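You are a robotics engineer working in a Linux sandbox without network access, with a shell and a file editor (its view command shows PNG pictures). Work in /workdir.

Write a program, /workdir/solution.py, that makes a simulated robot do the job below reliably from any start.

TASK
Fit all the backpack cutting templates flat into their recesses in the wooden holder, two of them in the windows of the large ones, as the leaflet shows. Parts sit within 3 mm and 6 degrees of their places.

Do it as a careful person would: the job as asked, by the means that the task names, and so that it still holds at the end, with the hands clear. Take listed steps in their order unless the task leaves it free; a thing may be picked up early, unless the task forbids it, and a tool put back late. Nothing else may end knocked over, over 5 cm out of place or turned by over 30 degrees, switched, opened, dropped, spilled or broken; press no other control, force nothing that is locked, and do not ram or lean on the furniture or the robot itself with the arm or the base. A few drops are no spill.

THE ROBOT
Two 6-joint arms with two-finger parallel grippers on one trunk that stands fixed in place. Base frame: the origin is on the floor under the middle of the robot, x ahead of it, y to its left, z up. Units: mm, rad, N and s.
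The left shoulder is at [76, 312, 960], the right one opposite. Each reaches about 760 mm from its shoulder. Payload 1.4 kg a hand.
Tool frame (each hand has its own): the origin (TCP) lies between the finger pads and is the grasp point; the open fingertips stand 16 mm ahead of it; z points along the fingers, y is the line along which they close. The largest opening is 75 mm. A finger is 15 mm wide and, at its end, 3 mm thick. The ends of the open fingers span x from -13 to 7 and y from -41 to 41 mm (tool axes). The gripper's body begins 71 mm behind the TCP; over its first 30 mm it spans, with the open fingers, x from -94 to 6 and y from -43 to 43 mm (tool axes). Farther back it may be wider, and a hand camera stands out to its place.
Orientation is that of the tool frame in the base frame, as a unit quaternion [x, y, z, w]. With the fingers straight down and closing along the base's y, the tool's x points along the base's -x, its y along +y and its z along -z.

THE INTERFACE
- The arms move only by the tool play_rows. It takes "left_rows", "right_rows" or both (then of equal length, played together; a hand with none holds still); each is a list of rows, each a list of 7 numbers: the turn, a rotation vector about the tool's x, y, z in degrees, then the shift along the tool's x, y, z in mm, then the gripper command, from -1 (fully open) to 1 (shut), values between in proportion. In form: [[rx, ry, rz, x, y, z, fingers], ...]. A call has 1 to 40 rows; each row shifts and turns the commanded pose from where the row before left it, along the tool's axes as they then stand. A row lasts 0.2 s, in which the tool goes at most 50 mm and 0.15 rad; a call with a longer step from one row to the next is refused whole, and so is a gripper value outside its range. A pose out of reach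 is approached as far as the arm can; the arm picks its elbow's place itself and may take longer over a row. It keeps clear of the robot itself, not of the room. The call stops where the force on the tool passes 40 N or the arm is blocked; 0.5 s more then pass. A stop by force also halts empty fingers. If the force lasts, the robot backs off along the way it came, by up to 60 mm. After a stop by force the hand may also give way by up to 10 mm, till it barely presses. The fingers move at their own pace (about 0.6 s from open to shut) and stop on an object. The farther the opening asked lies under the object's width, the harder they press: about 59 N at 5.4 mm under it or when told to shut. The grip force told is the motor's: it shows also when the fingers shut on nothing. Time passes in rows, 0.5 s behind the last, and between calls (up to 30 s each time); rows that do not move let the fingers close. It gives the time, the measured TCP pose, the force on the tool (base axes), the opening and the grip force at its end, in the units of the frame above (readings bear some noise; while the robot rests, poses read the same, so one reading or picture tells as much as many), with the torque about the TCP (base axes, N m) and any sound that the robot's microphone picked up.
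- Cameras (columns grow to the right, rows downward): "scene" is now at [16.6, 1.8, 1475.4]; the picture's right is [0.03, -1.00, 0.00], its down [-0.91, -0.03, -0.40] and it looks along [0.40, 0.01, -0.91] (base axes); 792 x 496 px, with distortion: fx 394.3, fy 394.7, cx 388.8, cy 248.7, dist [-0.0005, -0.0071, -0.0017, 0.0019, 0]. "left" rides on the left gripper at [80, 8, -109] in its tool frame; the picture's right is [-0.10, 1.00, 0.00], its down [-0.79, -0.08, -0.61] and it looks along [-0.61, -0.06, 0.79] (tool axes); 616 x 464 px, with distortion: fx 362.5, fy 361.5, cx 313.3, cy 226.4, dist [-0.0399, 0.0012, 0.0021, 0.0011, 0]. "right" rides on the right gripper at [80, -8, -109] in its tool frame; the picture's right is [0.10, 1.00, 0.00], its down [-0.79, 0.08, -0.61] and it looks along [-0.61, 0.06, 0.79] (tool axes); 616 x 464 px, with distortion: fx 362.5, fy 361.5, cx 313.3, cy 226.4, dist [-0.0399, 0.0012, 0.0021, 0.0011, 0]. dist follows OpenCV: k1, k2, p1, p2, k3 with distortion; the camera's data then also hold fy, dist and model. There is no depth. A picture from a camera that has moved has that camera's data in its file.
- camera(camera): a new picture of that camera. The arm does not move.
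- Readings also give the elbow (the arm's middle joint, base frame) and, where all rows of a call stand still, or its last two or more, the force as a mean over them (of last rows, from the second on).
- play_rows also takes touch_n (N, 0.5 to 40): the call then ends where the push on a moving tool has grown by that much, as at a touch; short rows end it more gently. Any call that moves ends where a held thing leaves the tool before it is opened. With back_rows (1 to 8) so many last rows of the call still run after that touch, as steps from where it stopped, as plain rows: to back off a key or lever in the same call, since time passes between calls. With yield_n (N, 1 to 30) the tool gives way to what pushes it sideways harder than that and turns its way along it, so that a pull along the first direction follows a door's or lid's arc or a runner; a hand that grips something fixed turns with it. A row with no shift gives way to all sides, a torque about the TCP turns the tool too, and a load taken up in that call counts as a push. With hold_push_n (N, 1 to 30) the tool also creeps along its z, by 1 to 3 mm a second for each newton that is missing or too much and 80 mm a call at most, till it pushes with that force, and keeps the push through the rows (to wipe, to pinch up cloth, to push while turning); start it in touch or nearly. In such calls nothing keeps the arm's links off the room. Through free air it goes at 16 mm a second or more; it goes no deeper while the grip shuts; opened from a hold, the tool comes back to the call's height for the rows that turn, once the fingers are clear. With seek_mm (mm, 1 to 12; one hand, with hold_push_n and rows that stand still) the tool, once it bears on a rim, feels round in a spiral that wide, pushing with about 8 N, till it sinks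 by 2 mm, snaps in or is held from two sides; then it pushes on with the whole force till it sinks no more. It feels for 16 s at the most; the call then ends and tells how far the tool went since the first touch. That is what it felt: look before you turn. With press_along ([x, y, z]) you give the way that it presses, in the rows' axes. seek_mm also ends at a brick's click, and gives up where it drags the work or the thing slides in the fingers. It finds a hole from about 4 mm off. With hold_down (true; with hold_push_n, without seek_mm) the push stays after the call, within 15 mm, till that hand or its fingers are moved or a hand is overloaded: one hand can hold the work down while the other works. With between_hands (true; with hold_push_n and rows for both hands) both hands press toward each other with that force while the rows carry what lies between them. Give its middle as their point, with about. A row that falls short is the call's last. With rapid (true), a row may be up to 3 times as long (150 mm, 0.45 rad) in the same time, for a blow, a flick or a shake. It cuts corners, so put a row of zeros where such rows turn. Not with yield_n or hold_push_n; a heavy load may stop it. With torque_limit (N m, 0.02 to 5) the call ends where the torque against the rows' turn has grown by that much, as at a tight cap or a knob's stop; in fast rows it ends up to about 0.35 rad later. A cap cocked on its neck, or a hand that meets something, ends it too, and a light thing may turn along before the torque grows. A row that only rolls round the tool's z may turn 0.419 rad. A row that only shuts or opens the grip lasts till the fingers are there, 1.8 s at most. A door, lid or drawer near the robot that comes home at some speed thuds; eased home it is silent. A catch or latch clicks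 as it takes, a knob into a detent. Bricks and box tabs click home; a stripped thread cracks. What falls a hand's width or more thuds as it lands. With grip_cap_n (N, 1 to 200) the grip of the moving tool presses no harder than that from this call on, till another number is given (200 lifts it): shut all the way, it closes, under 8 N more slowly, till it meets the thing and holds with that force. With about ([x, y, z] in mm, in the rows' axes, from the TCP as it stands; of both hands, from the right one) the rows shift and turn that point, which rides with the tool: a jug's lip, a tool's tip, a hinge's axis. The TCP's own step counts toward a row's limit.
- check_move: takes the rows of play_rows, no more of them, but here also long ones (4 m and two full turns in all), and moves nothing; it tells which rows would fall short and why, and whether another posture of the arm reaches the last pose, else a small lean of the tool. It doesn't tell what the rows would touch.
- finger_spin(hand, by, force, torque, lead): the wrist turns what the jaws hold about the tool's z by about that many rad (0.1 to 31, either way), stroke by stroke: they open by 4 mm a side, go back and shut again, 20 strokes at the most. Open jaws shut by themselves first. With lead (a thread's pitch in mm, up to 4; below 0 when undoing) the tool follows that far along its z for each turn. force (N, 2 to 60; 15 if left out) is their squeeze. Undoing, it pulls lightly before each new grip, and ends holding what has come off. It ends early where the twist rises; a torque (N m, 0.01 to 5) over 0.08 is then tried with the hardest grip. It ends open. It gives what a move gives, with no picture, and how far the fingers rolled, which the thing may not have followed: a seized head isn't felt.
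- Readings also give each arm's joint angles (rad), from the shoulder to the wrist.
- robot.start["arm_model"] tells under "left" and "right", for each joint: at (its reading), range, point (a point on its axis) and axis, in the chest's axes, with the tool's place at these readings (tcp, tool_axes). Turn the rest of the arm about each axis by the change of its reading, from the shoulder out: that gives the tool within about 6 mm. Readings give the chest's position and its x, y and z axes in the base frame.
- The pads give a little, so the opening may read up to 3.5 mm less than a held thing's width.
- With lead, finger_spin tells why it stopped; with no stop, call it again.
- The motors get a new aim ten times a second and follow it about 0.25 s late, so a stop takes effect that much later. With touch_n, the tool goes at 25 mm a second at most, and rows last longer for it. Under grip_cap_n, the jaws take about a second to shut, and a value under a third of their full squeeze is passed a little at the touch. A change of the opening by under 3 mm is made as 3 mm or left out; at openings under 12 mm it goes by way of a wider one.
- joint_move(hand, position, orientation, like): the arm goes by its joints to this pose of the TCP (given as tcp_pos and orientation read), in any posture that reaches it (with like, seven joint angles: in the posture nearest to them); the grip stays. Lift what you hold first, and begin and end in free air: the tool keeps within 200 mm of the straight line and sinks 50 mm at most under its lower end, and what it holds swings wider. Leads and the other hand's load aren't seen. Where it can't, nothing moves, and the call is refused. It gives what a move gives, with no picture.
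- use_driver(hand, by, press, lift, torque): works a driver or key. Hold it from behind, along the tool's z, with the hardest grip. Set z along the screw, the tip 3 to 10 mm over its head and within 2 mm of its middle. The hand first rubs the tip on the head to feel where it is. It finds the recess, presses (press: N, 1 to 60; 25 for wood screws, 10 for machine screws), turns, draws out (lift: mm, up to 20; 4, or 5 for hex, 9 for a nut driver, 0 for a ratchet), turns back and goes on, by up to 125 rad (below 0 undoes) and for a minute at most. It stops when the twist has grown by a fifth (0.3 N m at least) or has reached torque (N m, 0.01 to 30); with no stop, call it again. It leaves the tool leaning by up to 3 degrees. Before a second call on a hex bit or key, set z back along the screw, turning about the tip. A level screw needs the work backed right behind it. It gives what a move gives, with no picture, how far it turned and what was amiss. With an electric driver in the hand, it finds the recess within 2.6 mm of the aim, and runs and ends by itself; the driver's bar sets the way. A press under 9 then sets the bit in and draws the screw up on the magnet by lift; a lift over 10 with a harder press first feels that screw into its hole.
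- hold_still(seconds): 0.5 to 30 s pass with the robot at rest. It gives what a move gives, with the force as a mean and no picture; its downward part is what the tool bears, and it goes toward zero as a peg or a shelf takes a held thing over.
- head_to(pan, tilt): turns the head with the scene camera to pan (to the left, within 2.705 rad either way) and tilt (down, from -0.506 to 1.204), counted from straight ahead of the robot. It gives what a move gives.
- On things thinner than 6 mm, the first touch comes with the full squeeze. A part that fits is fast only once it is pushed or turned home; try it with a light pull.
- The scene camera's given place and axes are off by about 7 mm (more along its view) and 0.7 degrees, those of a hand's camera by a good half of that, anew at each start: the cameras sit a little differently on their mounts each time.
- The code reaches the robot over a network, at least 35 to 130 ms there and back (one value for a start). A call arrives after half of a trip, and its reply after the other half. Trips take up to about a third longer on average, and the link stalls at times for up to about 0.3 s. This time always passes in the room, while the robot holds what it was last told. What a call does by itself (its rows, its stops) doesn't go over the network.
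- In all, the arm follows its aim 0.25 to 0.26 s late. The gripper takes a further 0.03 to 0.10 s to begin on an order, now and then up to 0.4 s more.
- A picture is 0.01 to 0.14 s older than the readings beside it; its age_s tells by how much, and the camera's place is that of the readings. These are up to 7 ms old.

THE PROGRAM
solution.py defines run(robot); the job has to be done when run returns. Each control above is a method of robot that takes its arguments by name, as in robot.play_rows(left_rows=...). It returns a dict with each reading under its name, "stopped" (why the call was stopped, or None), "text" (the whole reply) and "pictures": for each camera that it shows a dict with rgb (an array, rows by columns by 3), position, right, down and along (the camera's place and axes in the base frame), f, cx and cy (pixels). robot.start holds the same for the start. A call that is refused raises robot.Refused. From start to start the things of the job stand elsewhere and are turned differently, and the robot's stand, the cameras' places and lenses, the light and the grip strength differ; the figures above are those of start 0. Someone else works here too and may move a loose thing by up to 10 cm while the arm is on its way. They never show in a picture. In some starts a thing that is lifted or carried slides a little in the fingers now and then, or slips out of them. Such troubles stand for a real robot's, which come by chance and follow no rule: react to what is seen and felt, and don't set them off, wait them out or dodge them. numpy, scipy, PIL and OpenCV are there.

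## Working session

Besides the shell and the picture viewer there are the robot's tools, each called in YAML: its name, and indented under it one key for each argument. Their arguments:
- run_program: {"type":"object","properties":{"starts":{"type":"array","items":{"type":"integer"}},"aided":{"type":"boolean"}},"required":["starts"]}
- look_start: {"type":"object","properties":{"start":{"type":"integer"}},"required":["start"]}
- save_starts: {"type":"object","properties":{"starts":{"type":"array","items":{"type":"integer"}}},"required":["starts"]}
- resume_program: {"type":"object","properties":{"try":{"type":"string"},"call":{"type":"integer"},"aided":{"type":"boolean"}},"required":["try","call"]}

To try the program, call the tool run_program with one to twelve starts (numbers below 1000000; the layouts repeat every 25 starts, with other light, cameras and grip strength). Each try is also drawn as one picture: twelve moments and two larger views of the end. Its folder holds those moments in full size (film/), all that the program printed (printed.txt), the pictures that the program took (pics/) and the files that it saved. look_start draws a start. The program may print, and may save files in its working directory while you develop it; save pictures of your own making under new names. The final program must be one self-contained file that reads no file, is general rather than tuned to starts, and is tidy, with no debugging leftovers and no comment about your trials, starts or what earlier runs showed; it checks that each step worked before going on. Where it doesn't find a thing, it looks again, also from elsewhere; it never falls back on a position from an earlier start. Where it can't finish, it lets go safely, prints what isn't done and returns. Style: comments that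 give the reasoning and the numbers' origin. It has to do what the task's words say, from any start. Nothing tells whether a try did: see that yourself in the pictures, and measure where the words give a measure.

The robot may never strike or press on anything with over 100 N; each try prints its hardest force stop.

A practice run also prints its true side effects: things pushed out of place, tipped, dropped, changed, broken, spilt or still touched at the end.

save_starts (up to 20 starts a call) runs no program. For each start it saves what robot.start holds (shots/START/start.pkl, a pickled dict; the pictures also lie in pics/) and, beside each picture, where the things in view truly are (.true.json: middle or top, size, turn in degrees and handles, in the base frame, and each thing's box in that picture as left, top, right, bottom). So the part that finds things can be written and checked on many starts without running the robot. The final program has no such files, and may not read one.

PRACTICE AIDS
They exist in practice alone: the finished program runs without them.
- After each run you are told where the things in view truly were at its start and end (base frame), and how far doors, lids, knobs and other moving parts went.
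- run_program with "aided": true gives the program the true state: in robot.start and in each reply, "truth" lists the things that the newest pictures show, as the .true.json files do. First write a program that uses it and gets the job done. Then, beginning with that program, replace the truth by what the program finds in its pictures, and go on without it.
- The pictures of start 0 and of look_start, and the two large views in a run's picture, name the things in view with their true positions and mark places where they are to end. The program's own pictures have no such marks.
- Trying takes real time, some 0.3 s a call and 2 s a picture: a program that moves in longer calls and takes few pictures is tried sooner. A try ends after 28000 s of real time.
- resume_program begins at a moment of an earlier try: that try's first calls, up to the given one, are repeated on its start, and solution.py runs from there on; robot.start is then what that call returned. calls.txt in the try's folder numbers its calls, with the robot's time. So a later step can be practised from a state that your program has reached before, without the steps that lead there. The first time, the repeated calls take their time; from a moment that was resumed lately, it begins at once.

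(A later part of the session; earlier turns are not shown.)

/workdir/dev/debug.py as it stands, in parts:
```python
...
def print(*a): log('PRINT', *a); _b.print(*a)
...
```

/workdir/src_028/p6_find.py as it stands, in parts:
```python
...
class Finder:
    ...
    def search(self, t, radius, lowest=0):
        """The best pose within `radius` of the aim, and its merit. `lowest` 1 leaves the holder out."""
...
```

run_program:
  starts: [58,70,72,50,51,60]
  aided: true

```text
start 58: the program ran to its end; ended at 1686 s after 610 calls; force stops 0; side effects: none; picture: runs/029_start58/film.png
truly, at the start (base frame, mm): back panel template middle [514.0, 142.0, 780.0], turned 90.0 degrees; front panel template middle [514.0, -322.0, 780.0], turned -96.0 degrees; left gusset template middle [519.0, -408.0, 780.0], turned 90.0 degrees; right gusset template middle [517.0, 228.0, 780.0], turned -85.0 degrees; left strap template middle [546.0, 370.0, 762.0], turned -136.0 degrees; right strap template middle [515.0, -468.0, 780.0], turned 90.0 degrees; bag floor template middle [400.0, 245.0, 780.0], turned 90.0 degrees; side pocket template middle [400.0, -315.0, 780.0], turned 0.0 degrees; handle template middle [339.0, 92.0, 759.0], turned -91.0 degrees; front pocket template middle [400.0, -390.0, 780.0], turned 180.0 degrees; lash patch template middle [359.0, -480.0, 780.0], turned -13.0 degrees
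truly, at the end (base frame, mm): back panel template middle [508.0, -42.0, 792.0], turned -90.0 degrees; front panel template middle [508.0, -138.0, 792.0], turned -90.0 degrees; left gusset template middle [508.0, 24.0, 792.0], turned -89.0 degrees; right gusset template middle [508.0, -205.0, 792.0], turned -90.0 degrees; left strap template middle [507.0, 64.0, 792.0], turned -89.0 degrees; right strap template middle [506.0, -244.0, 792.0], turned -90.0 degrees; bag floor template middle [424.0, -91.0, 792.0], turned -89.0 degrees; side pocket template middle [425.0, 14.0, 792.0], turned -90.0 degrees; handle template middle [424.0, -201.0, 792.0], turned -90.0 degrees; front pocket template middle [489.0, -137.0, 792.0], turned -89.0 degrees; lash patch template middle [530.0, -40.0, 795.0], turned -5.0 degrees
back panel: it does not lie flat in its recess
front pocket: it does not lie flat in its recess
right gusset: it does not lie flat in its recess
handle: it is no longer there
handle: it is no longer there
handle: it does not sit in the fingers as planned
handle: it is no longer there
handle: it does not lie flat in its recess
side pocket: it does not lie flat in its recess
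All templates are in place.

start 70: the program ran to its end; ended at 1440 s after 598 calls; force stops 0; side effects: none; picture: runs/029_start70/film.png
truly, at the start (base frame, mm): back panel template middle [514.0, 242.0, 780.0], turned 90.0 degrees; front panel template middle [514.0, -222.0, 780.0], turned -96.0 degrees; left gusset template middle [519.0, -308.0, 780.0], turned 90.0 degrees; right gusset template middle [517.0, 328.0, 780.0], turned -85.0 degrees; left strap template middle [527.0, 442.0, 762.0], turned -58.0 degrees; right strap template middle [519.0, -388.0, 780.0], turned 13.0 degrees; bag floor template middle [400.0, 345.0, 780.0], turned 90.0 degrees; side pocket template middle [347.0, -186.0, 773.0], turned -50.0 degrees; handle template middle [330.0, 234.0, 759.0], turned -95.0 degrees; front pocket template middle [364.0, -268.0, 780.0], turned -49.0 degrees; lash patch template middle [365.0, -388.0, 780.0], turned 82.0 degrees; template holder middle [482.0, 10.0, 777.0], turned -90.0 degrees; grey project board middle [468.0, 10.0, 759.0], turned -90.0 degrees
truly, at the end (base frame, mm): back panel template middle [508.0, 58.0, 792.0], turned -90.0 degrees; front panel template middle [508.0, -39.0, 792.0], turned -90.0 degrees; left gusset template middle [508.0, 124.0, 792.0], turned -90.0 degrees; right gusset template middle [507.0, -105.0, 792.0], turned -89.0 degrees; left strap template middle [507.0, 164.0, 792.0], turned -89.0 degrees; right strap template middle [506.0, -144.0, 792.0], turned -89.0 degrees; bag floor template middle [425.0, 10.0, 792.0], turned -90.0 degrees; side pocket template middle [425.0, 114.0, 792.0], turned -90.0 degrees; handle template middle [424.0, -101.0, 792.0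], turned -90.0 degrees; front pocket template middle [489.0, -38.0, 792.0], turned -90.0 degrees; lash patch template middle [528.0, 57.0, 792.0], turned 91.0 degrees
front panel: it does not lie flat in its recess
back panel: it does not lie flat in its recess
lash patch: it does not lie flat in its recess
front pocket: it does not lie flat in its recess
right gusset: it lies otherwise than thought
left strap: it does not lie flat in its recess
right strap: it does not lie flat in its recess
handle: it is no longer there
handle: it does not lie flat in its recess
All templates are in place.

start 72: the program ran to its end; ended at 1349 s after 568 calls; force stops 0; side effects: none; picture: runs/029_start72/film.png
truly, at the start (base frame, mm): back panel template middle [464.0, 92.0, 780.0], turned 90.0 degrees; front panel template middle [464.0, -372.0, 780.0], turned -96.0 degrees; left gusset template middle [469.0, -458.0, 780.0], turned 90.0 degrees; right gusset template middle [513.0, 210.0, 780.0], turned -62.0 degrees; left strap template middle [332.0, 313.0, 756.0], turned -82.0 degrees; right strap template middle [465.0, -518.0, 780.0], turned 90.0 degrees; bag floor template middle [350.0, 195.0, 780.0], turned 90.0 degrees; side pocket template middle [350.0, -365.0, 780.0], turned 0.0 degrees; handle template middle [356.0, 105.0, 780.0], turned -10.0 degrees; front pocket template middle [350.0, -440.0, 780.0], turned 180.0 degrees; lash patch template middle [372.0, -553.0, 770.0], turned 179.0 degrees; template holder middle [432.0, -140.0, 777.0], turned -90.0 degrees; grey project board middle [418.0, -140.0, 759.0], turned -90.0 degrees; leaflet middle [631.0, -175.0, 883.0], turned -90.0 degrees
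truly, at the end (base frame, mm): back panel template middle [458.0, -93.0, 792.0], turned -90.0 degrees; front panel template middle [458.0, -188.0, 792.0], turned -89.0 degrees; left gusset template middle [457.0, -26.0, 792.0], turned -90.0 degrees; right gusset template middle [456.0, -255.0, 792.0], turned -90.0 degrees; left strap template middle [457.0, 14.0, 792.0], turned -89.0 degrees; right strap template middle [456.0, -294.0, 792.0], turned -90.0 degrees; bag floor template middle [374.0, -141.0, 792.0], turned -90.0 degrees; side pocket template middle [375.0, -36.0, 792.0], turned -90.0 degrees; handle template middle [374.0, -251.0, 792.0], turned -90.0 degrees; front pocket template middle [439.0, -188.0, 792.0], turned -88.0 degrees; lash patch template middle [479.0, -93.0, 792.0], turned -89.0 degrees
back panel: it does not lie flat in its recess
left strap: it does not lie flat in its recess
left strap: it does not lie flat in its recess
right strap: it does not lie flat in its recess
handle: it does not lie flat in its recess
side pocket: it does not lie flat in its recess
All templates are in place.

start 50: the program ran to its end; ended at 1328 s after 540 calls; force stops 0; side effects: none; picture: runs/029_start50/film.png
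truly, at the start (base frame, mm): back panel template middle [514.0, 192.0, 780.0], turned 90.0 degrees; front panel template middle [514.0, -272.0, 780.0], turned -96.0 degrees; left gusset template middle [519.0, -358.0, 780.0], turned 90.0 degrees; right gusset template middle [495.0, 307.0, 780.0], turned 70.0 degrees; left strap template middle [588.0, 375.0, 762.0], turned 83.0 degrees; right strap template middle [515.0, -418.0, 780.0], turned 90.0 degrees; bag floor template middle [366.0, 303.0, 780.0], turned 28.0 degrees; side pocket template middle [342.0, -225.0, 770.0], turned 90.0 degrees; handle template middle [398.0, 211.0, 780.0], turned 96.0 degrees; front pocket template middle [367.0, -354.0, 780.0], turned 155.0 degrees; lash patch template middle [416.0, -430.0, 780.0], turned 170.0 degrees
truly, at the end (base frame, mm): back panel template middle [508.0, 8.0, 792.0], turned -90.0 degrees; front panel template middle [508.0, -88.0, 792.0], turned -90.0 degrees; left gusset template middle [508.0, 75.0, 792.0], turned -90.0 degrees; right gusset template middle [507.0, -155.0, 792.0], turned -90.0 degrees; left strap template middle [507.0, 114.0, 792.0], turned -89.0 degrees; right strap template middle [506.0, -194.0, 792.0], turned -90.0 degrees; bag floor template middle [424.0, -40.0, 792.0], turned -90.0 degrees; side pocket template middle [425.0, 65.0, 792.0], turned -90.0 degrees; handle template middle [424.0, -150.0, 792.0], turned -90.0 degrees; front pocket template middle [489.0, -88.0, 792.0], turned -92.0 degrees; lash patch template middle [532.0, 10.0, 795.0], turned 174.0 degrees
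back panel: it does not lie flat in its recess
left gusset: it does not lie flat in its recess
left strap: it does not lie flat in its recess
right strap: the right arm was stopped: stopped in row 14 (right hand): the held thing left the tool; the commanded pose is now the measured one
handle: it does not lie flat in its recess
side pocket: it does not lie flat in its recess
side pocket: it is no longer there
bag floor: it does not lie flat in its recess
All templates are in place.

start 51: the program ran to its end; ended at 1237 s after 519 calls; force stops 0; side effects: none; picture: runs/029_start51/film.png
truly, at the start (base frame, mm): back panel template middle [464.0, 292.0, 780.0], turned 90.0 degrees; front panel template middle [464.0, -172.0, 780.0], turned -96.0 degrees; left gusset template middle [469.0, -258.0, 780.0], turned 90.0 degrees; right gusset template middle [467.0, 378.0, 780.0], turned -85.0 degrees; left strap template middle [353.0, 490.0, 762.0], turned 67.0 degrees; right strap template middle [476.0, -347.0, 778.0], turned -164.0 degrees; bag floor template middle [350.0, 395.0, 780.0], turned 90.0 degrees; side pocket template middle [283.0, -67.0, 769.0], turned -172.0 degrees; handle template middle [356.0, 305.0, 780.0], turned -10.0 degrees; front pocket template middle [350.0, -240.0, 780.0], turned 180.0 degrees; lash patch template middle [377.0, -314.0, 780.0], turned -25.0 degrees; template holder middle [432.0, 60.0, 777.0], turned -90.0 degrees; grey project board middle [418.0, 60.0, 759.0], turned -90.0 degrees; leaflet middle [631.0, 25.0, 883.0], turned -90.0 degrees
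truly, at the end (base frame, mm): back panel template middle [459.0, 108.0, 792.0], turned -90.0 degrees; front panel template middle [459.0, 12.0, 792.0], turned -90.0 degrees; left gusset template middle [458.0, 174.0, 792.0], turned -90.0 degrees; right gusset template middle [457.0, -55.0, 792.0], turned -90.0 degrees; left strap template middle [458.0, 214.0, 792.0], turned -89.0 degrees; right strap template middle [456.0, -94.0, 792.0], turned -89.0 degrees; bag floor template middle [375.0, 60.0, 792.0], turned -90.0 degrees; side pocket template middle [375.0, 165.0, 792.0], turned -90.0 degrees; handle template middle [374.0, -50.0, 792.0], turned 91.0 degrees; front pocket template middle [440.0, 13.0, 792.0], turned -91.0 degrees; lash patch template middle [480.0, 107.0, 792.0], turned 90.0 degrees
front panel: it does not lie flat in its recess
left gusset: it does not lie flat in its recess
right gusset: it does not lie flat in its recess
left strap: it does not lie flat in its recess
bag floor: it does not lie flat in its recess
All templates are in place.

start 60: the program ran to its end; ended at 1871 s after 842 calls; force stops 0; side effects: none; picture: runs/029_start60/film.png
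truly, at the start (base frame, mm): back panel template middle [464.0, 142.0, 780.0], turned 90.0 degrees; front panel template middle [464.0, -322.0, 780.0], turned -96.0 degrees; left gusset template middle [469.0, -408.0, 780.0], turned 90.0 degrees; right gusset template middle [482.0, 229.0, 780.0], turned -104.0 degrees; left strap template middle [400.0, 348.0, 762.0], turned 49.0 degrees; right strap template middle [465.0, -468.0, 780.0], turned 90.0 degrees; bag floor template middle [350.0, 245.0, 780.0], turned 90.0 degrees; side pocket template middle [342.0, -325.0, 780.0], turned 54.0 degrees; handle template middle [356.0, 136.0, 780.0], turned 134.0 degrees; front pocket template middle [350.0, -390.0, 780.0], turned 180.0 degrees; lash patch template middle [324.0, -526.0, 760.0], turned 19.0 degrees
truly, at the end (base frame, mm): back panel template middle [458.0, -42.0, 792.0], turned -90.0 degrees; front panel template middle [459.0, -137.0, 792.0], turned -89.0 degrees; left gusset template middle [457.0, 25.0, 792.0], turned -89.0 degrees; right gusset template middle [458.0, -204.0, 792.0], turned -89.0 degrees; left strap template middle [457.0, 64.0, 792.0], turned -89.0 degrees; right strap template middle [457.0, -243.0, 792.0], turned -90.0 degrees; bag floor template middle [374.0, -90.0, 792.0], turned -90.0 degrees; side pocket template middle [375.0, 15.0, 792.0], turned -90.0 degrees; handle template middle [375.0, -199.0, 792.0], turned -90.0 degrees; front pocket template middle [441.0, -137.0, 792.0], turned -88.0 degrees; lash patch template middle [479.0, -42.0, 792.0], turned 179.0 degrees
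back panel: it does not lie flat in its recess
left gusset: it does not lie flat in its recess
left strap: it does not lie flat in its recess
right strap: it does not lie flat in its recess
handle: it does not lie flat in its recess
handle: it does not lie flat in its recess
handle: it does not lie flat in its recess
handle: it does not lie flat in its recess
handle: it does not lie flat in its recess
handle: it does not lie flat in its recess
handle: it does not lie flat in its recess
handle: it does not lie flat in its recess
handle: it does not lie flat in its recess
side pocket: it does not lie flat in its recess
bag floor: it does not lie flat in its recess
All templates are in place.
```

```bash
cd /workdir; grep -h "inspect" runs/029_start*/out.txt | python -c "
import sys,re
for l in sys.stdin:
    m=re.search(r'inspect ([a-z ]+) (\d) ([\d.]+) ([\d.]+) marks ([\d.]+) (\[.*?\]) (\[.*?\]) true (.*) (-?[\d.]+)$',l.strip())
    tr=eval(m[8]); z=tr[0][2] if tr else None; tilt=tr[2] if tr else None
    h=float(m[9]); gap=float(m[4])-float(m[3])
    if z!=792 or (tilt or 0)>0 or h>1.2 or gap>0.05 or float(m[5])<0.45: print(l.split(']')[0].split()[-1],m[1],m[2],m[3],m[4],'gap %.2f'%gap,'marks',m[5],m[7],'z',z,'tilt',tilt,'h',h)
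" | sort -k2,3 -s
```

```text
p42 back panel 2 0.24 0.7 gap 0.46 marks 0.71 [ 0.91 -0.42  5.62 -0.44 -0.48 -5.52] z 798.0 tilt 1 h 6.18
p44 back panel 4 0.25 0.7 gap 0.45 marks 0.71 [ 0.89 -0.42  5.6  -0.43 -0.48 -5.53] z 798.0 tilt 1 h 6.16
p44 back panel 2 0.32 0.74 gap 0.42 marks 0.76 [-1.48 -3.69  5.88 -3.85  3.05 -0.74] z 796.0 tilt 5 h 9.94
p46 back panel 4 0.34 0.74 gap 0.40 marks 0.73 [-1.49 -3.66  5.79 -3.81  3.15 -0.74] z 796.0 tilt 5 h 9.91
p41 back panel 2 0.31 0.8 gap 0.49 marks 0.84 [ 0.4  -3.59  6.33 -3.77 -3.69 -3.03] z 797.0 tilt 6 h 10.81
p43 back panel 4 0.33 0.8 gap 0.47 marks 0.85 [ 0.39 -3.6   6.33 -3.77 -3.68 -3.07] z 797.0 tilt 6 h 10.81
p52 back panel 2 0.3 0.81 gap 0.51 marks 0.88 [ 2.27 -4.16  5.31 -3.78 -1.06  2.8 ] z 796.0 tilt 4 h 8.03
p54 back panel 4 0.33 0.82 gap 0.49 marks 0.89 [ 2.28 -4.16  5.27 -3.76 -1.13  2.78] z 796.0 tilt 4 h 8.02
p42 back panel 2 0.3 0.73 gap 0.43 marks 0.75 [-0.87 -3.55  5.94 -3.67 -1.89 -3.01] z 797.0 tilt 4 h 9.19
p44 back panel 4 0.31 0.72 gap 0.41 marks 0.74 [-0.9  -3.58  5.93 -3.66 -1.84 -3.05] z 797.0 tilt 4 h 9.14
p148 bag floor 2 0.31 0.82 gap 0.51 marks 0.86 [-2.51 -4.27  5.8  -8.33  4.6   4.07] z 797.0 tilt 9 h 10.86
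p150 bag floor 4 0.29 0.79 gap 0.50 marks 0.85 [-2.53 -4.28  5.78 -8.31  4.53  4.12] z 797.0 tilt 9 h 10.81
p138 bag floor 2 0.25 0.85 gap 0.60 marks 0.91 [-5.5   4.04  6.35 -0.91 -0.1   5.39] z 798.0 tilt 0 h 6.68
p140 bag floor 4 0.25 0.83 gap 0.58 marks 0.89 [-5.5   4.05  6.39 -0.63 -0.12  5.43] z 798.0 tilt 0 h 6.64
p243 bag floor 2 0.58 0.81 gap 0.23 marks 0.91 [-0.94 -0.09  2.62 -0.88  2.94  0.56] z 794.0 tilt 3 h 4.72
p245 bag floor 4 0.79 0.81 gap 0.02 marks 0.83 [-0.93 -0.08  2.55 -0.95  2.89  0.51] z 794.0 tilt 3 h 4.12
p39 front panel 2 0.7 0.77 gap 0.07 marks 0.68 [ 0.84 -0.24  2.13 -0.56 -3.58  0.75] z 794.0 tilt 4 h 4.04
p41 front panel 4 0.77 0.78 gap 0.01 marks 0.81 [ 0.84 -0.24  2.12 -0.55 -3.57  0.71] z 794.0 tilt 4 h 4.86
p38 front panel 2 0.35 0.81 gap 0.46 marks 0.85 [ 2.4   0.03  4.51 -1.96 -4.11  4.45] z 797.0 tilt 4 h 9.78
p40 front panel 4 0.39 0.8 gap 0.41 marks 0.85 [ 2.4   0.05  4.52 -1.97 -4.05  4.43] z 797.0 tilt 4 h 9.76
p62 front pocket 2 0.58 0.61 gap 0.03 marks 0.44 [-0.25  0.21  0.27  0.91 -0.56 -2.16] z 792.0 tilt 0 h 0.25
p164 front pocket 2 0.59 0.59 gap 0.00 marks 0.44 [-0.17  0.33  0.21  0.9  -0.31 -2.  ] z 792.0 tilt 0 h 0.23
p65 front pocket 2 0.28 0.59 gap 0.31 marks 0.48 [-3.34  0.77  3.67  1.43  6.77  2.72] z 795.0 tilt 7 h 6.75
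p67 front pocket 4 0.32 0.56 gap 0.24 marks 0.42 [-3.31  0.72  3.62  1.33  6.96  2.87] z 795.0 tilt 7 h 6.76
p80 front pocket 2 0.36 0.68 gap 0.32 marks 0.62 [-0.08 -4.37  3.67 -8.8   0.47  0.51] z 795.0 tilt 10 h 6.85
p82 front pocket 4 0.32 0.68 gap 0.36 marks 0.6 [-0.1  -4.42  3.67 -9.    0.34  0.4 ] z 795.0 tilt 10 h 6.87
p114 handle 2 0.25 0.53 gap 0.28 marks 0.44 [ 4.94  4.12  5.66 13.98 -2.25  2.87] z 796.0 tilt 20 h 9.26
p152 handle 2 0.5 0.74 gap 0.24 marks 0.78 [-1.1   0.29  2.98  1.57  3.01  0.51] z 794.0 tilt 4 h 4.81
p127 handle 2 0.53 0.78 gap 0.25 marks 0.83 [-0.69  0.03  2.32  2.81  2.86 -0.83] z 794.0 tilt 4 h 4.14
p138 handle 2 0.55 0.79 gap 0.24 marks 0.79 [ 1.33  0.11  2.69  3.03 -3.17  1.25] z 794.0 tilt 4 h 4.7
p149 handle 2 0.56 0.79 gap 0.23 marks 0.8 [ 1.29  0.09  2.64  2.92 -3.34  1.13] z 794.0 tilt 4 h 4.72
p160 handle 2 0.45 0.75 gap 0.30 marks 0.79 [ 2.94  0.54  3.12  4.93 -4.27  2.23] z 795.0 tilt 6 h 5.96
p170 handle 2 0.59 0.79 gap 0.20 marks 0.78 [ 0.84 -0.    2.22  3.06 -2.71  0.77] z 794.0 tilt 4 h 4.0
p180 handle 2 0.57 0.78 gap 0.21 marks 0.79 [ 1.39  0.14  2.55  2.43 -3.34  0.7 ] z 794.0 tilt 5 h 4.61
p192 handle 2 0.58 0.79 gap 0.21 marks 0.78 [ 0.81 -0.04  2.17  3.27 -2.67  0.9 ] z 794.0 tilt 4 h 3.98
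p203 handle 2 0.59 0.8 gap 0.21 marks 0.8 [ 1.2   0.01  2.53  2.61 -3.26  1.2 ] z 794.0 tilt 4 h 4.56
p214 handle 2 0.57 0.78 gap 0.21 marks 0.78 [ 1.07  0.08  2.52  3.11 -3.21  1.31] z 794.0 tilt 4 h 4.56
p153 handle 2 0.41 0.68 gap 0.27 marks 0.83 [-1.33  2.8   4.53 12.41  3.43 -3.89] z 796.0 tilt 14 h 8.41
p130 handle 2 0.37 0.73 gap 0.36 marks 0.84 [-5.3   2.24  4.26 10.71  4.63 -4.22] z 796.0 tilt 13 h 8.36
p116 handle 4 0.26 0.55 gap 0.29 marks 0.45 [ 4.94  4.15  5.75 14.99 -2.38  2.78] z 796.0 tilt 20 h 9.57
p154 handle 4 0.56 0.73 gap 0.17 marks 0.78 [-1.05  0.1   2.82  1.06  3.05  0.2 ] z 794.0 tilt 4 h 4.68
p129 handle 4 0.67 0.77 gap 0.10 marks 0.83 [-0.65  0.    2.26  2.82  2.92 -0.95] z 794.0 tilt 4 h 4.11
p140 handle 4 0.54 0.73 gap 0.19 marks 0.76 [ 1.3   0.04  2.6   2.89 -3.78  1.6 ] z 794.0 tilt 4 h 4.95
p151 handle 4 0.54 0.72 gap 0.18 marks 0.74 [ 1.23  0.08  2.63  2.76 -3.65  1.42] z 794.0 tilt 4 h 4.9
p162 handle 4 0.47 0.72 gap 0.25 marks 0.77 [ 2.9   0.64  3.25  5.03 -4.62  2.48] z 795.0 tilt 6 h 6.27
p172 handle 4 0.59 0.74 gap 0.15 marks 0.76 [ 0.79  0.02  2.25  2.95 -2.96  0.97] z 794.0 tilt 4 h 4.14
p182 handle 4 0.52 0.71 gap 0.19 marks 0.76 [ 1.33  0.17  2.59  2.44 -3.57  0.87] z 794.0 tilt 5 h 4.79
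p194 handle 4 0.59 0.74 gap 0.15 marks 0.77 [ 0.75 -0.07  2.2   2.99 -2.91  1.05] z 794.0 tilt 4 h 4.08
p205 handle 4 0.53 0.72 gap 0.19 marks 0.76 [ 1.16  0.02  2.57  2.58 -3.59  1.44] z 794.0 tilt 4 h 4.79
p216 handle 4 0.54 0.72 gap 0.18 marks 0.75 [ 1.06  0.05  2.51  2.96 -3.43  1.45] z 794.0 tilt 4 h 4.65
p155 handle 4 0.37 0.71 gap 0.34 marks 0.85 [-1.4   2.94  4.51 13.42  3.58 -3.89] z 796.0 tilt 14 h 8.64
p132 handle 4 0.36 0.71 gap 0.35 marks 0.85 [-5.29  2.5   4.52 11.18  4.72 -4.29] z 796.0 tilt 13 h 8.75
p56 lash patch 2 0.2 0.26 gap 0.06 marks 0.22 [ 1.32  0.35  2.02  0.67  0.56 -2.77] z 795.0 tilt 19 h 0.18
p172 lash patch 2 0.28 0.31 gap 0.03 marks 0.28 [ 0.85  0.52  0.69 -0.71 -1.47 -0.57] z 795.0 tilt 19 h 0.68
p59 lash patch 2 0.27 0.31 gap 0.04 marks 0.35 [-0.33 -2.45  1.6  -0.47  1.26 -1.49] z 795.0 tilt 17 h -0.41
p197 lash patch 2 0.25 0.31 gap 0.06 marks 0.22 [ 1.21 -0.11 -1.07 -1.39  2.27 -1.67] z 795.0 tilt 17 h -0.18
p66 lash patch 2 0.28 0.6 gap 0.32 marks 0.51 [ 1.51  0.07  2.82  8.07 -8.22  1.15] z 794.0 tilt 12 h 5.41
p68 lash patch 4 0.27 0.61 gap 0.34 marks 0.5 [ 1.55  0.03  2.86  8.33 -8.28  0.84] z 794.0 tilt 12 h 5.48
p68 left gusset 2 0.29 0.67 gap 0.38 marks 0.72 [  3.1   -0.3    3.26  -0.24 -10.16  -2.91] z 795.0 tilt 10 h 6.36
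p70 left gusset 4 0.43 0.66 gap 0.23 marks 0.7 [  3.11  -0.29   3.22  -0.08 -10.16  -2.89] z 795.0 tilt 10 h 6.43
p77 left gusset 2 0.56 0.84 gap 0.28 marks 0.87 [-0.2  -3.61  3.67 -3.93  0.53 -0.45] z 795.0 tilt 4 h 6.47
p79 left gusset 4 0.49 0.84 gap 0.35 marks 0.86 [-0.19 -3.66  3.68 -3.95  0.43 -0.43] z 795.0 tilt 4 h 6.46
p70 left gusset 2 0.59 0.76 gap 0.17 marks 0.84 [-0.32 -0.62  2.47 -2.38 -0.16  0.42] z 794.0 tilt 3 h 4.12
p72 left gusset 4 0.76 0.76 gap 0.00 marks 0.82 [-0.22 -0.59  2.59 -2.32 -0.2   0.28] z 794.0 tilt 3 h 3.99
p91 left strap 2 0.38 0.71 gap 0.33 marks 0.71 [-1.57 -2.51  4.08 -2.11 10.18 -4.09] z 795.0 tilt 15 h 8.17
p93 left strap 4 0.38 0.74 gap 0.36 marks 0.82 [-1.89 -2.2   3.86 -1.79 12.74 -4.18] z 795.0 tilt 15 h 8.1
p105 left strap 2 0.31 0.77 gap 0.46 marks 0.84 [-2.55  4.44  4.8   3.33 10.35  3.28] z 795.0 tilt 12 h 8.65
p107 left strap 4 0.35 0.75 gap 0.40 marks 0.8 [-2.48  4.37  4.85  3.43 10.07  3.27] z 795.0 tilt 12 h 8.71
p97 left strap 2 0.53 0.77 gap 0.24 marks 0.83 [-1.91  0.39  3.03  1.17 15.18  1.7 ] z 793.0 tilt 17 h 6.25
p99 left strap 4 0.48 0.78 gap 0.30 marks 0.85 [-1.95  0.53  3.01  1.23 15.72  1.7 ] z 793.0 tilt 17 h 6.34
p111 left strap 2 0.48 0.8 gap 0.32 marks 0.86 [-0.57 -3.97  2.58 -3.87  3.66 -0.14] z 795.0 tilt 5 h 7.12
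p113 left strap 4 0.49 0.8 gap 0.31 marks 0.86 [-0.59 -3.95  2.58 -3.85  3.76 -0.15] z 795.0 tilt 5 h 7.11
p86 left strap 2 0.34 0.58 gap 0.24 marks 0.56 [-3.   -0.43  4.35  1.87 14.39  2.99] z 794.0 tilt 23 h 7.96
p88 left strap 4 0.37 0.77 gap 0.40 marks 0.82 [-4.06 -0.41  3.57  1.4  22.92  3.17] z 794.0 tilt 23 h 8.15
p99 left strap 2 0.38 0.74 gap 0.36 marks 0.77 [  2.87  -1.64   4.34  -2.82 -15.33   0.04] z 796.0 tilt 16 h 7.77
p101 left strap 4 0.47 0.76 gap 0.29 marks 0.79 [  2.86  -1.6    4.34  -2.71 -15.88   0.09] z 796.0 tilt 16 h 7.7
p91 right gusset 2 0.35 0.79 gap 0.44 marks 0.85 [ 0.33  5.51  3.67  4.14 -1.27 -1.69] z 796.0 tilt 5 h 6.88
p93 right gusset 4 0.3 0.79 gap 0.49 marks 0.85 [ 0.4   5.5   3.62  4.06 -1.38 -1.76] z 796.0 tilt 5 h 6.75
p88 right gusset 2 0.43 0.77 gap 0.34 marks 0.78 [-2.88  0.48  3.25 -0.13  9.34  3.16] z 795.0 tilt 10 h 6.19
p90 right gusset 4 0.34 0.71 gap 0.37 marks 0.7 [-2.82  0.53  3.31  0.02  9.41  3.2 ] z 795.0 tilt 10 h 6.4
p111 right strap 2 0.47 0.75 gap 0.28 marks 0.75 [  1.18   0.11   2.35   1.03 -11.48  -1.06] z 793.0 tilt 14 h 4.86
p113 right strap 4 0.46 0.74 gap 0.28 marks 0.78 [  1.23   0.15   2.38   1.08 -12.14  -1.05] z 793.0 tilt 14 h 5.02
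p127 right strap 2 0.33 0.73 gap 0.40 marks 0.78 [-1.62 -4.18  5.15 -4.09 14.48  4.02] z 797.0 tilt 17 h 9.32
p129 right strap 4 0.31 0.72 gap 0.41 marks 0.82 [-1.76 -4.31  5.3  -4.5  16.03  4.17] z 797.0 tilt 17 h 9.82
p115 right strap 2 0.27 0.78 gap 0.51 marks 0.8 [  3.83  -3.06   4.71  -2.02 -18.75  -0.36] z 795.0 tilt 21 h 9.51
p117 right strap 4 0.25 0.77 gap 0.52 marks 0.83 [  4.07  -3.     4.77  -1.97 -20.61  -0.38] z 795.0 tilt 21 h 9.75
p128 side pocket 2 0.39 0.56 gap 0.17 marks 0.5 [-2.92 -0.06  3.17 -0.74  7.61  3.28] z 795.0 tilt 9 h 5.86
p130 side pocket 4 0.32 0.54 gap 0.22 marks 0.52 [-2.92 -0.25  3.46 -1.56  7.68  3.24] z 795.0 tilt 9 h 6.05
p167 side pocket 2 0.31 0.55 gap 0.24 marks 0.51 [ 0.64 -3.15  4.54 -7.47 -1.08  1.55] z 796.0 tilt 8 h 6.88
p169 side pocket 4 0.26 0.55 gap 0.29 marks 0.55 [ 0.44 -3.22  4.66 -8.36  0.1   1.79] z 796.0 tilt 8 h 7.1
p228 side pocket 2 0.28 0.45 gap 0.17 marks 0.38 [-0.36 -3.46  6.05 -4.6  -0.6  -2.95] z 796.0 tilt 12 h 7.52
p230 side pocket 4 0.25 0.55 gap 0.30 marks 0.5 [ -0.83  -4.18   4.86 -11.5    3.17  -3.28] z 796.0 tilt 12 h 8.67
p146 side pocket 2 0.43 0.59 gap 0.16 marks 0.55 [ 0.21 -1.4   3.86 -5.52  0.2   0.39] z 795.0 tilt 9 h 5.51
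p148 side pocket 4 0.36 0.65 gap 0.29 marks 0.66 [ 0.36 -1.71  2.99 -9.22 -0.9   0.4 ] z 795.0 tilt 9 h 5.79
```

```bash
cd /workdir; awk '/pick handle/{f=1} /pick side pocket/{if(f)exit} f' runs/029_start60/out.txt | grep -v "holder\|poise" | cut -c1-220 | head -120
```

```text
[384 954s p121] pick handle right 0 pitch 0 12.0 0
[386 960s p122]   again 0.73 [-1.32  1.41  4.94 -0.05 -0.07  0.37] 0 False
[389 965s p122]   MOVED play_rows handle template [356. 136. 780.] 134.0 0 -> [354. 136. 780.] 134.0 0
[389 965s p122]   grip [-1.22  1.08 -0.91  0.09  0.13  0.15] 11.2
[391 967s p123]   held [0.59, 0.58] [-0.14  0.16  0.25 -0.09 -0.07 -0.37] 11.2
[394 975s p124]   held [0.59, 0.63] [-0.69  0.23  0.58  0.45  1.35  0.13] 11.2
[394 975s p124]   sabotage [2.24 0.05 2.11]
[396 979s p124]   read [-0.9   0.9   1.82  0.3   0.48 -0.37]
[397 979s p125]   held [0.58, 0.58] [-0.06 -0.05  0.25 -0.01  0.17 -0.38] 11.2
[397 979s p125]   down [-1.45 -0.22  4.94 -0.26  0.83 -2.12] 5.4
[399 982s p125]   MOVED play_rows handle template [ 374. -202.  797.] -92.0 1 -> [ 374. -200.  794.] -91.0 4
[404 991s p127]   inspect handle 2 0.53 0.78 marks 0.83 [-0.59 -0.68  0.62  0.4  -0.05 -0.16] [-0.69  0.03  2.32  2.81  2.86 -0.83] true ([374.0, -200.0, 794.0], -91.0, 4) 4.14
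[408 1003s p129]   inspect handle 4 0.67 0.77 marks 0.83 [-0.76 -0.4   1.86  0.83  1.63 -0.22] [-0.65  0.    2.26  2.82  2.92 -0.95] true ([374.0, -200.0, 794.0], -91.0, 4) 4.11
[408 1003s p129] 
[408 1003s p129] PRINT handle: it does not lie flat in its recess
[408 1003s p129]   cost 0.5
[408 1003s p129] pick handle right 0 pitch 0 12.0 4
[410 1007s p130]   again 0.6 [ 0.69  2.17 -1.48  0.07  0.41 -0.05] 0.64 [ 1.7   3.06  0.89  3.4  -0.85  0.38]
[415 1020s p130]   grip [-2.19  0.83 -0.48 -0.21 -0.16  0.34] 11.4
[417 1023s p131]   held [0.56, 0.56] [ 0.24 -0.04 -0.26  0.4  -0.58 -0.82] 11.4
[420 1026s p132]   held [0.6, 0.6] [ 0.09  0.18  0.15  0.41 -0.24 -0.01] 11.2
[420 1026s p132]   over [-1.55 -1.88 32.88 -0.11  0.02 -0.04]
[422 1031s p132]   read [ 1.38 -0.94  2.55  0.29  0.03 -0.36]
[423 1031s p133]   held [0.64, 0.64] [ 0.29  0.03  0.61 -0.16  0.08 -0.55] 11.2
[423 1031s p133]   down [ 1.13  1.26  4.31  0.15  0.08 -0.25] 4.4
[425 1035s p133]   read [ 1.66 -1.83  1.38  0.18 -0.02 -0.42]
[426 1035s p134]   held [0.59, 0.62] [ 0.15  0.11  0.54 -0.26  0.22 -0.13] 11.2
[426 1035s p134]   down [ 0.45  1.7   4.95 -0.18  0.36  0.42] 5.2
[428 1040s p134]   read [ 1.97 -0.45  3.68  0.08 -0.07 -0.34]
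[429 1040s p135]   held [0.62, 0.62] [ 0.1   0.14  0.3   0.09 -0.36 -1.44] 11.2
[429 1040s p135]   down [ 0.61  0.03  2.64  0.32 -0.31 -1.16] 2.8
[431 1045s p135]   read [ 1.44 -0.41  3.58  0.11 -0.02 -0.18]
[432 1045s p136]   MOVED camera right gusset template [ 456. -206.  792.] -91.0 0 -> [ 457. -204.  792.] -90.0 0
[432 1045s p136]   held [0.6, 0.61] [ 0.13  0.24  0.09  0.16 -0.15 -0.91] 11.2
[432 1045s p136]   down [ 0.21 -0.35  2.52  0.16 -0.1  -0.16] 2.6
[439 1060s p138]   inspect handle 2 0.55 0.79 marks 0.79 [ 1.13 -0.82  1.07  0.07 -0.1  -0.3 ] [ 1.33  0.11  2.69  3.03 -3.17  1.25] true ([374.0, -199.0, 794.0], -88.0, 4) 4.7
[443 1072s p140]   inspect handle 4 0.54 0.73 marks 0.76 [ 1.06 -0.75  1.33  0.35 -0.51  0.18] [ 1.3   0.04  2.6   2.89 -3.78  1.6 ] true ([374.0, -199.0, 794.0], -88.0, 4) 4.95
[443 1072s p140] 
[443 1072s p140] PRINT handle: it does not lie flat in its recess
[443 1072s p140]   cost 0.5
[443 1072s p140] pick handle right 0 pitch 0 12.0 5
[445 1075s p141]   again 0.68 [ 1.39  2.35 -0.09  0.14  1.97 -1.22] 0.69 [ 1.04  2.02 -0.84 -2.32  3.33 -1.76]
[448 1081s p141]   grip [-1.01  0.11 -1.03 -0.05 -0.04  0.02] 11.0
[450 1083s p142]   held [0.55, 0.59] [ 1.38  0.89  0.06  0.59 -0.67 -0.3 ] 11.0
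[453 1087s p143]   held [0.55, 0.63] [ 0.4   0.05 -0.44  2.12 -2.1   1.24] 11.0
[453 1087s p143]   over [-1.24 -2.46 32.14  1.5  -1.95  1.06]
[455 1092s p143]   read [ 1.8  -0.33  2.07  0.04 -0.15 -0.2 ]
[456 1092s p144]   held [0.66, 0.67] [-0.18 -0.11 -0.31  0.27 -0.55 -1.17] 11.0
[456 1092s p144]   down [ 1.51  0.37  3.78  0.33 -0.44 -1.  ] 4.1
[457 1095s p144]   MOVED play_rows left strap template [455.  65. 793.] -90.0 1 -> [457.  64. 792.] -89.0 0
[458 1097s p144]   read [ 2.    0.65  3.65 -0.38  0.02 -0.12]
[459 1097s p145]   held [0.6, 0.6] [-0.37  0.25  0.57  0.07 -0.14 -1.74] 11.0
[459 1097s p145]   down [ 0.89 -0.04  2.56 -0.28 -0.18 -1.01] 2.7
[461 1101s p145]   read [ 2.92  0.9   2.92 -0.16  0.06 -0.26]
[462 1101s p146]   held [0.64, 0.66] [ 0.32 -0.17 -0.22  0.19 -0.93  0.7 ] 11.2
[462 1101s p146]   down [ 2.56  0.26  3.05  0.11 -1.12  2.  ] 3.7
[464 1106s p146]   read [ 2.71  1.06  3.86 -0.22 -0.1  -0.1 ]
[465 1106s p147]   held [0.61, 0.61] [-0.02  0.07  0.21 -0.08 -0.04 -0.55] 11.2
[465 1106s p147]   down [-0.33 -0.58  1.85 -0.3  -0.05 -0.5 ] 1.9
[472 1121s p149]   inspect handle 2 0.56 0.79 marks 0.8 [ 0.92 -0.76  1.19  0.3  -0.09 -0.39] [ 1.29  0.09  2.64  2.92 -3.34  1.13] true ([374.0, -199.0, 794.0], -89.0, 4) 4.72
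[476 1133s p151]   inspect handle 4 0.54 0.72 marks 0.74 [ 0.73 -0.72  1.33  0.54 -0.76 -0.09] [ 1.23  0.08  2.63  2.76 -3.65  1.42] true ([374.0, -199.0, 794.0], -89.0, 4) 4.9
[476 1133s p151] 
[476 1133s p151] PRINT handle: it does not lie flat in its recess
[476 1133s p151]   cost 0.5
[476 1133s p151] pick handle right 0 pitch 0 12.0 5
[478 1137s p152]   again 0.66 [ 2.44  2.5  -0.13  1.15  1.46 -0.59] 0.69 [ 1.84  2.02 -1.19 -2.24  3.22 -1.44]
[481 1144s p152]   grip [-1.15 -0.72 -0.71  0.06 -0.02  0.16] 11.2
[483 1146s p153]   held [0.55, 0.6] [ 0.13  0.44  0.53  0.4  -0.34 -0.91] 11.2
[486 1150s p154]   held [0.54, 0.61] [ 0.14  0.07  0.19  0.24 -0.3   0.18] 11.2
[486 1150s p154]   over [ 0.35 -2.58 32.72 -0.39 -0.26  0.07]
[488 1154s p154]   read [ 2.83 -1.53  1.41  0.21 -0.06 -0.36]
[489 1154s p155]   held [0.59, 0.59] [-0.04 -0.31 -0.02 -0.2   0.28  0.44] 11.2
[489 1154s p155]   down [ 1.5   1.53  4.81 -0.12  0.45  0.69] 5.1
[491 1159s p155]   read [ 2.43 -0.08  2.7  -0.18  0.14 -0.07]
[492 1159s p156]   held [0.68, 0.71] [-0.14  0.24 -0.19  0.45 -0.74  0.82] 11.2
[492 1159s p156]   down [ 1.68  0.45  3.04  0.39 -0.95  0.57] 3.6
[494 1164s p156]   read [ 2.71  0.18  3.61 -0.12  0.08 -0.27]
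[495 1164s p157]   held [0.61, 0.63] [-0.01  0.05  0.07  0.21 -0.37  0.17] 11.2
[495 1164s p157]   down [ 1.03  0.22  2.74  0.14 -0.45 -0.23] 3.0
[497 1168s p157]   read [ 2.87  0.08  3.21  0.05 -0.04 -0.06]
[498 1168s p158]   held [0.65, 0.69] [ 0.07  0.16 -0.17  0.41 -0.69  0.32] 11.2
[498 1168s p158]   down [ 0.9   0.3   2.5   0.42 -0.67  0.05] 2.9
[505 1183s p160]   inspect handle 2 0.45 0.75 marks 0.79 [ 2.56 -0.71  0.36 -0.14  0.33  0.22] [ 2.94  0.54  3.12  4.93 -4.27  2.23] true ([375.0, -198.0, 795.0], -88.0, 6) 5.96
[509 1196s p162]   inspect handle 4 0.47 0.72 marks 0.77 [ 2.72 -0.59  0.8   0.08  0.05  0.66] [ 2.9   0.64  3.25  5.03 -4.62  2.48] true ([375.0, -198.0, 795.0], -88.0, 6) 6.27
[509 1196s p162] 
[509 1196s p162] PRINT handle: it does not lie flat in its recess
[509 1196s p162]   cost 0.5
[509 1196s p162] pick handle right 0 pitch 0 12.0 7
[511 1199s p163]   again 0.59 [ 1.73  1.66 -1.52 -2.23  0.17 -0.1 ] 0.63 [ 1.19  1.62 -0.4  -4.85  4.57 -0.87]
[515 1207s p163]   grip [-1.08 -0.82 -1.47  0.27  0.1   0.04] 11.2
[517 1209s p164]   held [0.57, 0.56] [ 0.01  0.2   0.16  0.4  -0.3  -1.01] 11.2
[520 1213s p165]   held [0.58, 0.6] [ 0.16  0.12  0.15  0.42 -0.13  0.17] 11.2
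[520 1213s p165]   over [-1.06 -1.03 33.09 -0.22 -0.13 -0.03]
[522 1217s p165]   read [ 2.8  -1.34  2.21  0.08  0.11 -0.14]
[523 1217s p166]   held [0.66, 0.67] [ 0.21 -0.23  0.67 -0.27  0.17  0.32] 11.2
[523 1217s p166]   down [2.41 1.69 4.61 0.   0.07 0.53] 4.6
[525 1222s p166]   read [ 3.04 -1.04  1.54  0.05 -0.17 -0.16]
[526 1222s p167]   held [0.65, 0.71] [ 0.04  0.07  0.11 -0.01  0.04 -0.14] 11.2
[526 1222s p167]   down [ 1.18  1.3   4.51 -0.03  0.16 -0.21] 4.6
[528 1227s p167]   read [ 2.46 -0.02  4.39  0.05  0.08 -0.18]
[529 1227s p168]   held [0.64, 0.63] [-0.07  0.18  0.46  0.03 -0.18 -0.43] 11.2
[529 1227s p168]   down [ 0.06 -0.29  2.27  0.03 -0.23 -0.49] 2.4
[536 1242s p170]   inspect handle 2 0.59 0.79 marks 0.78 [ 0.71 -0.62  1.12  0.41 -0.34 -0.1 ] [ 0.84 -0.    2.22  3.06 -2.71  0.77] true ([375.0, -200.0, 794.0], -89.0, 4) 4.0
[540 1254s p172]   inspect handle 4 0.59 0.74 marks 0.76 [ 0.72 -0.67  1.23  0.58 -0.71 -0.12] [ 0.79  0.02  2.25  2.95 -2.96  0.97] true ([375.0, -200.0, 794.0], -89.0, 4) 4.14
[540 1254s p172] 
[540 1254s p172] PRINT handle: it does not lie flat in its recess
[540 1254s p172]   cost 0.5
[540 1254s p172] pick handle right 0 pitch 0 12.0 4
[542 1258s p173]   again 0.64 [ 1.6   2.7  -0.56  1.43  0.46 -0.36] 0.64 [ 0.63  1.83 -2.79 -2.4   2.57 -1.21]
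[545 1264s p173]   grip [-0.95  0.23 -0.2  -0.15  0.01 -0.03] 11.0
[547 1267s p174]   held [0.53, 0.54] [ 0.61  0.43  0.1   0.4  -0.44 -0.61] 11.0
[550 1271s p175]   held [0.57, 0.62] [ 0.11  0.14  0.12  0.4  -0.28  0.2 ] 11.0
[550 1271s p175]   over [-1.07 -0.96 33.   -0.1  -0.13  0.12]
[552 1275s p175]   read [ 2.69 -1.3   2.33 -0.02 -0.01 -0.35]
[553 1275s p176]   held [0.74, 0.73] [ 0.15 -0.27  0.35 -0.11 -0.06 -0.19] 11.2
[553 1275s p176]   down [ 1.67  1.19  4.45 -0.15 -0.07  0.07] 4.5
[555 1280s p176]   read [ 3.36 -0.93  1.4  -0.16  0.01 -0.39]
[556 1280s p177]   held [0.74, 0.75] [ 0.11  0.05  0.37 -0.22 -0.09  0.1 ] 11.0
[556 1280s p177]   down [ 2.18  1.44  4.78 -0.34 -0.09  0.55] 4.9
[558 1284s p177]   read [ 2.79 -0.05  3.67 -0.16 -0.18 -0.23]
```

```bash
cd /workdir; grep -h "inspect" runs/029_start*/out.txt | python -c "
import sys,re,collections,numpy as np
np.set_printoptions(precision=2,suppress=True)
D=collections.defaultdict(list)
for l in sys.stdin:
    m=re.search(r'inspect ([a-z ]+) (\d) ([\d.]+) ([\d.]+) marks ([\d.]+) (\[.*?\]) (\[.*?\]) true (.*) (-?[\d.]+)$',l.strip())
    tr=eval(m[8]); z=tr[0][2] if tr else None; tilt=tr[2] if tr else None
    if z==792 and not tilt: D[m[1]].append([float(m[3]),float(m[5]),float(m[9])])
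for k,v in D.items(): v=np.array(v); print(k,len(v),v.min(0),np.median(v,0),v.max(0))
"; awk '/pick handle/{f=1} /pick side pocket/{if(f)exit} f' runs/029_start58/out.txt | grep -v "holder\|poise" | cut -c1-220 | head -70
```

```text
front panel 12 [0.72 0.82 0.42] [0.76 0.9  0.58] [0.8  0.91 0.84]
back panel 12 [0.72 0.86 0.4 ] [0.75 0.91 0.58] [0.79 0.93 0.83]
front pocket 12 [0.58 0.44 0.18] [0.68 0.56 0.32] [0.77 0.69 0.6 ]
left gusset 12 [0.73 0.84 0.55] [0.79 0.88 0.65] [0.84 0.9  0.89]
right gusset 12 [0.71 0.83 0.44] [0.76 0.86 0.59] [0.8  0.87 0.68]
left strap 12 [0.69 0.84 0.62] [0.77 0.86 0.72] [0.83 0.88 0.79]
right strap 12 [0.74 0.81 0.54] [0.77 0.83 0.7 ] [0.78 0.86 0.79]
handle 12 [0.72 0.85 0.52] [0.77 0.86 0.59] [0.81 0.89 0.72]
side pocket 12 [0.61 0.54 0.52] [0.7  0.67 0.58] [0.76 0.7  0.79]
bag floor 12 [0.68 0.86 0.58] [0.78 0.89 0.65] [0.87 0.92 0.86]
lash patch 8 [0.62 0.49 0.14] [0.73 0.62 0.21] [0.75 0.65 0.34]
[349 921s p112] pick handle left 0 pitch -60 6.0 125
[352 936s p113]   again 0.13 [ 0.39  0.17 -4.8  -3.05 -0.54  0.07] 0.12 [-25.38 -30.17   2.57 176.78  -8.41   1.05]
[352 936s p113] 
[352 936s p113] PRINT handle: it is no longer there
[354 944s p114]   study handle 0.25 (array([578.39, 206.17, 747.87]), 55)
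[356 952s p115]   study handle 0.21 (array([536.51, 100.48, 774.69]), 75)
[356 952s p115]   agree 0.25 0.15 55 55
[358 962s p116]   study handle 0.31 (array([529.96, 123.22, 786.39]), 145)
[358 962s p116]   agree 0.25 0.15 55 55
[360 970s p117]   study handle 0.2 (array([502.47, 122.25, 781.94]), 49)
[360 970s p117]   agree 0.25 0.15 55 55
[362 978s p118]   scan handle 0.2 (54, array([561., 153., 772.]))
[364 985s p119]   scan handle 0.34 (81, array([620.,  88., 760.]))
[366 991s p120]   study handle 0.18 (array([553.43, 107.03, 788.02]), 99)
[368 996s p121]   study handle 0.19 (array([595.46,  76.84, 744.38]), 47)
[370 1001s p122]   scan handle 0.24 (56, array([564., 205., 768.]))
[372 1008s p123]   scan handle 0.26 (108, array([432., 107., 779.]))
[374 1017s p124]   scan handle 0.25 (120, array([560., 225., 779.]))
[377 1033s p125]   scan handle 0.19 (73, array([628., 127., 755.]))
[380 1046s p126]   scan handle 0.26 (49, array([568., 264., 757.]))
[383 1062s p127]   scan handle 0.3 (104, array([347., 112., 746.]))
[386 1078s p128]   scan handle 0.38 (106, array([341., 108., 758.]))
[388 1084s p129]   study handle 0.34 (array([341.97, 103.77, 753.92]), 106)
[390 1092s p130]   study handle 0.39 (array([344.74, 105.5 , 749.67]), 106)
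[390 1092s p130]   agree 0.4 0.39 109 105
[392 1099s p131]   study handle 0.32 (array([354.07, 112.87, 781.6 ]), 87)
[392 1099s p131]   agree 0.4 0.39 109 105
[392 1099s p131]   cost 5.9
[392 1099s p131] pick handle right 0 pitch -30 6.0 107
[395 1121s p132]   again 0.19 [ 0.19 -3.75 -6.62  1.58 -1.68 -0.41] 0.2 [ -3.96  -6.29  -4.47  13.02  -4.78 -21.49]
[395 1121s p132] 
[395 1121s p132] PRINT handle: it is no longer there
[398 1138s p133]   study handle 0.28 (array([345.91, 109.68, 767.99]), 105)
[400 1146s p134]   study handle 0.44 (array([344.71, 104.66, 749.25]), 106)
[400 1146s p134]   agree 0.44 0.43 106 108
[400 1146s p134]   cost 6.7
[400 1146s p134] pick handle left 0 pitch -60 6.0 107
[402 1159s p135]   again 0.26 [ 1.56  1.52 -1.15  0.85  0.31 -1.15] 0.33 [  2.25 -20.    -9.26  -6.6   -3.06  28.99]
[407 1173s p135]   grip [-1.97  2.48  0.94 -0.57 -0.48 -0.08] 5.3
[407 1173s p135]   aside [-4.35 -0.01  0.  ]
[410 1177s p136]   held [0.17, 0.2] [ 0.2   0.07  0.   -0.03 -0.01 -0.01] 5.3
[414 1183s p136] 
[414 1183s p136] PRINT handle: it does not sit in the fingers as planned
[416 1187s p137]   study handle 0.46 (array([335.47, 109.49, 759.5 ]), 107)
[418 1193s p138]   study handle 0.32 (array([333.04, 103.88, 754.85]), 97)
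[418 1193s p138]   agree 0.46 0.38 108 107
[420 1200s p139]   study handle 0.29 (array([410.4 , 118.04, 782.66]), 140)
[420 1200s p139]   agree 0.44 0.3 105 97
[420 1200s p139]   cost 3.6
[420 1200s p139] pick handle right 0 pitch -15 6.0 101
[423 1223s p140]   again 0.09 [-0.67  3.07 -3.68 -1.48  0.7   0.6 ] 0.16 [ -69.16  -12.22   15.93 -165.14   14.83    2.23]
[423 1223s p140] 
[423 1223s p140] PRINT handle: it is no longer there
[426 1239s p141]   study handle 0.4 (array([336.5 , 106.61, 754.9 ]), 106)
[428 1247s p142]   study handle 0.43 (array([339.76, 105.38, 748.79]), 105)
[428 1247s p142]   agree 0.43 0.39 105 106
[430 1256s p143]   study handle 0.26 (array([353.81,  78.79, 777.32]), 88)
[430 1256s p143]   agree 0.43 0.39 105 106
[430 1256s p143]   cost 4.6
[430 1256s p143] pick handle left 0 pitch -60 6.0 105
[432 1270s p144]   again 0.37 [ 2.03  0.3  -1.49 -0.56 -0.38  0.6 ] 0.36 [ 2.09 -0.27 -1.53 -0.49 -0.38  0.6 ]
[436 1283s p144]   grip [ 0.84 -0.67  0.79 -0.07 -0.12 -0.  ] 5.3
[438 1285s p145]   held [0.55, 0.6] [ 0.59 -0.91  0.06 -0.63 -0.3  -0.97] 5.3
[438 1285s p145] set down [-200.  -95.    0.   -0.   -0.  -90.] 33
[440 1295s p146]   held [0.36, 0.35] [ 0.04 -1.09  1.07  0.41 -0.14  0.19] 5.3
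[444 1301s p146]   MOVED play_rows handle template [372. 102. 785.] -4.0 32 -> [375. 105. 780.] -18.0 0
[445 1303s p146]   cost 0.9
[445 1303s p146] pick handle right 0 pitch 0 12.0 0
[448 1316s p147]   again 0.01 [-3.41 -5.35 -0.68 -0.    0.01 -0.8 ] 0.7 [ -5.08   1.74   1.7    0.32   0.32 -17.84]
[453 1326s p147]   MOVED play_rows handle template [375. 105. 780.] -18.0 0 -> [375. 105. 782.] -17.0 0
```

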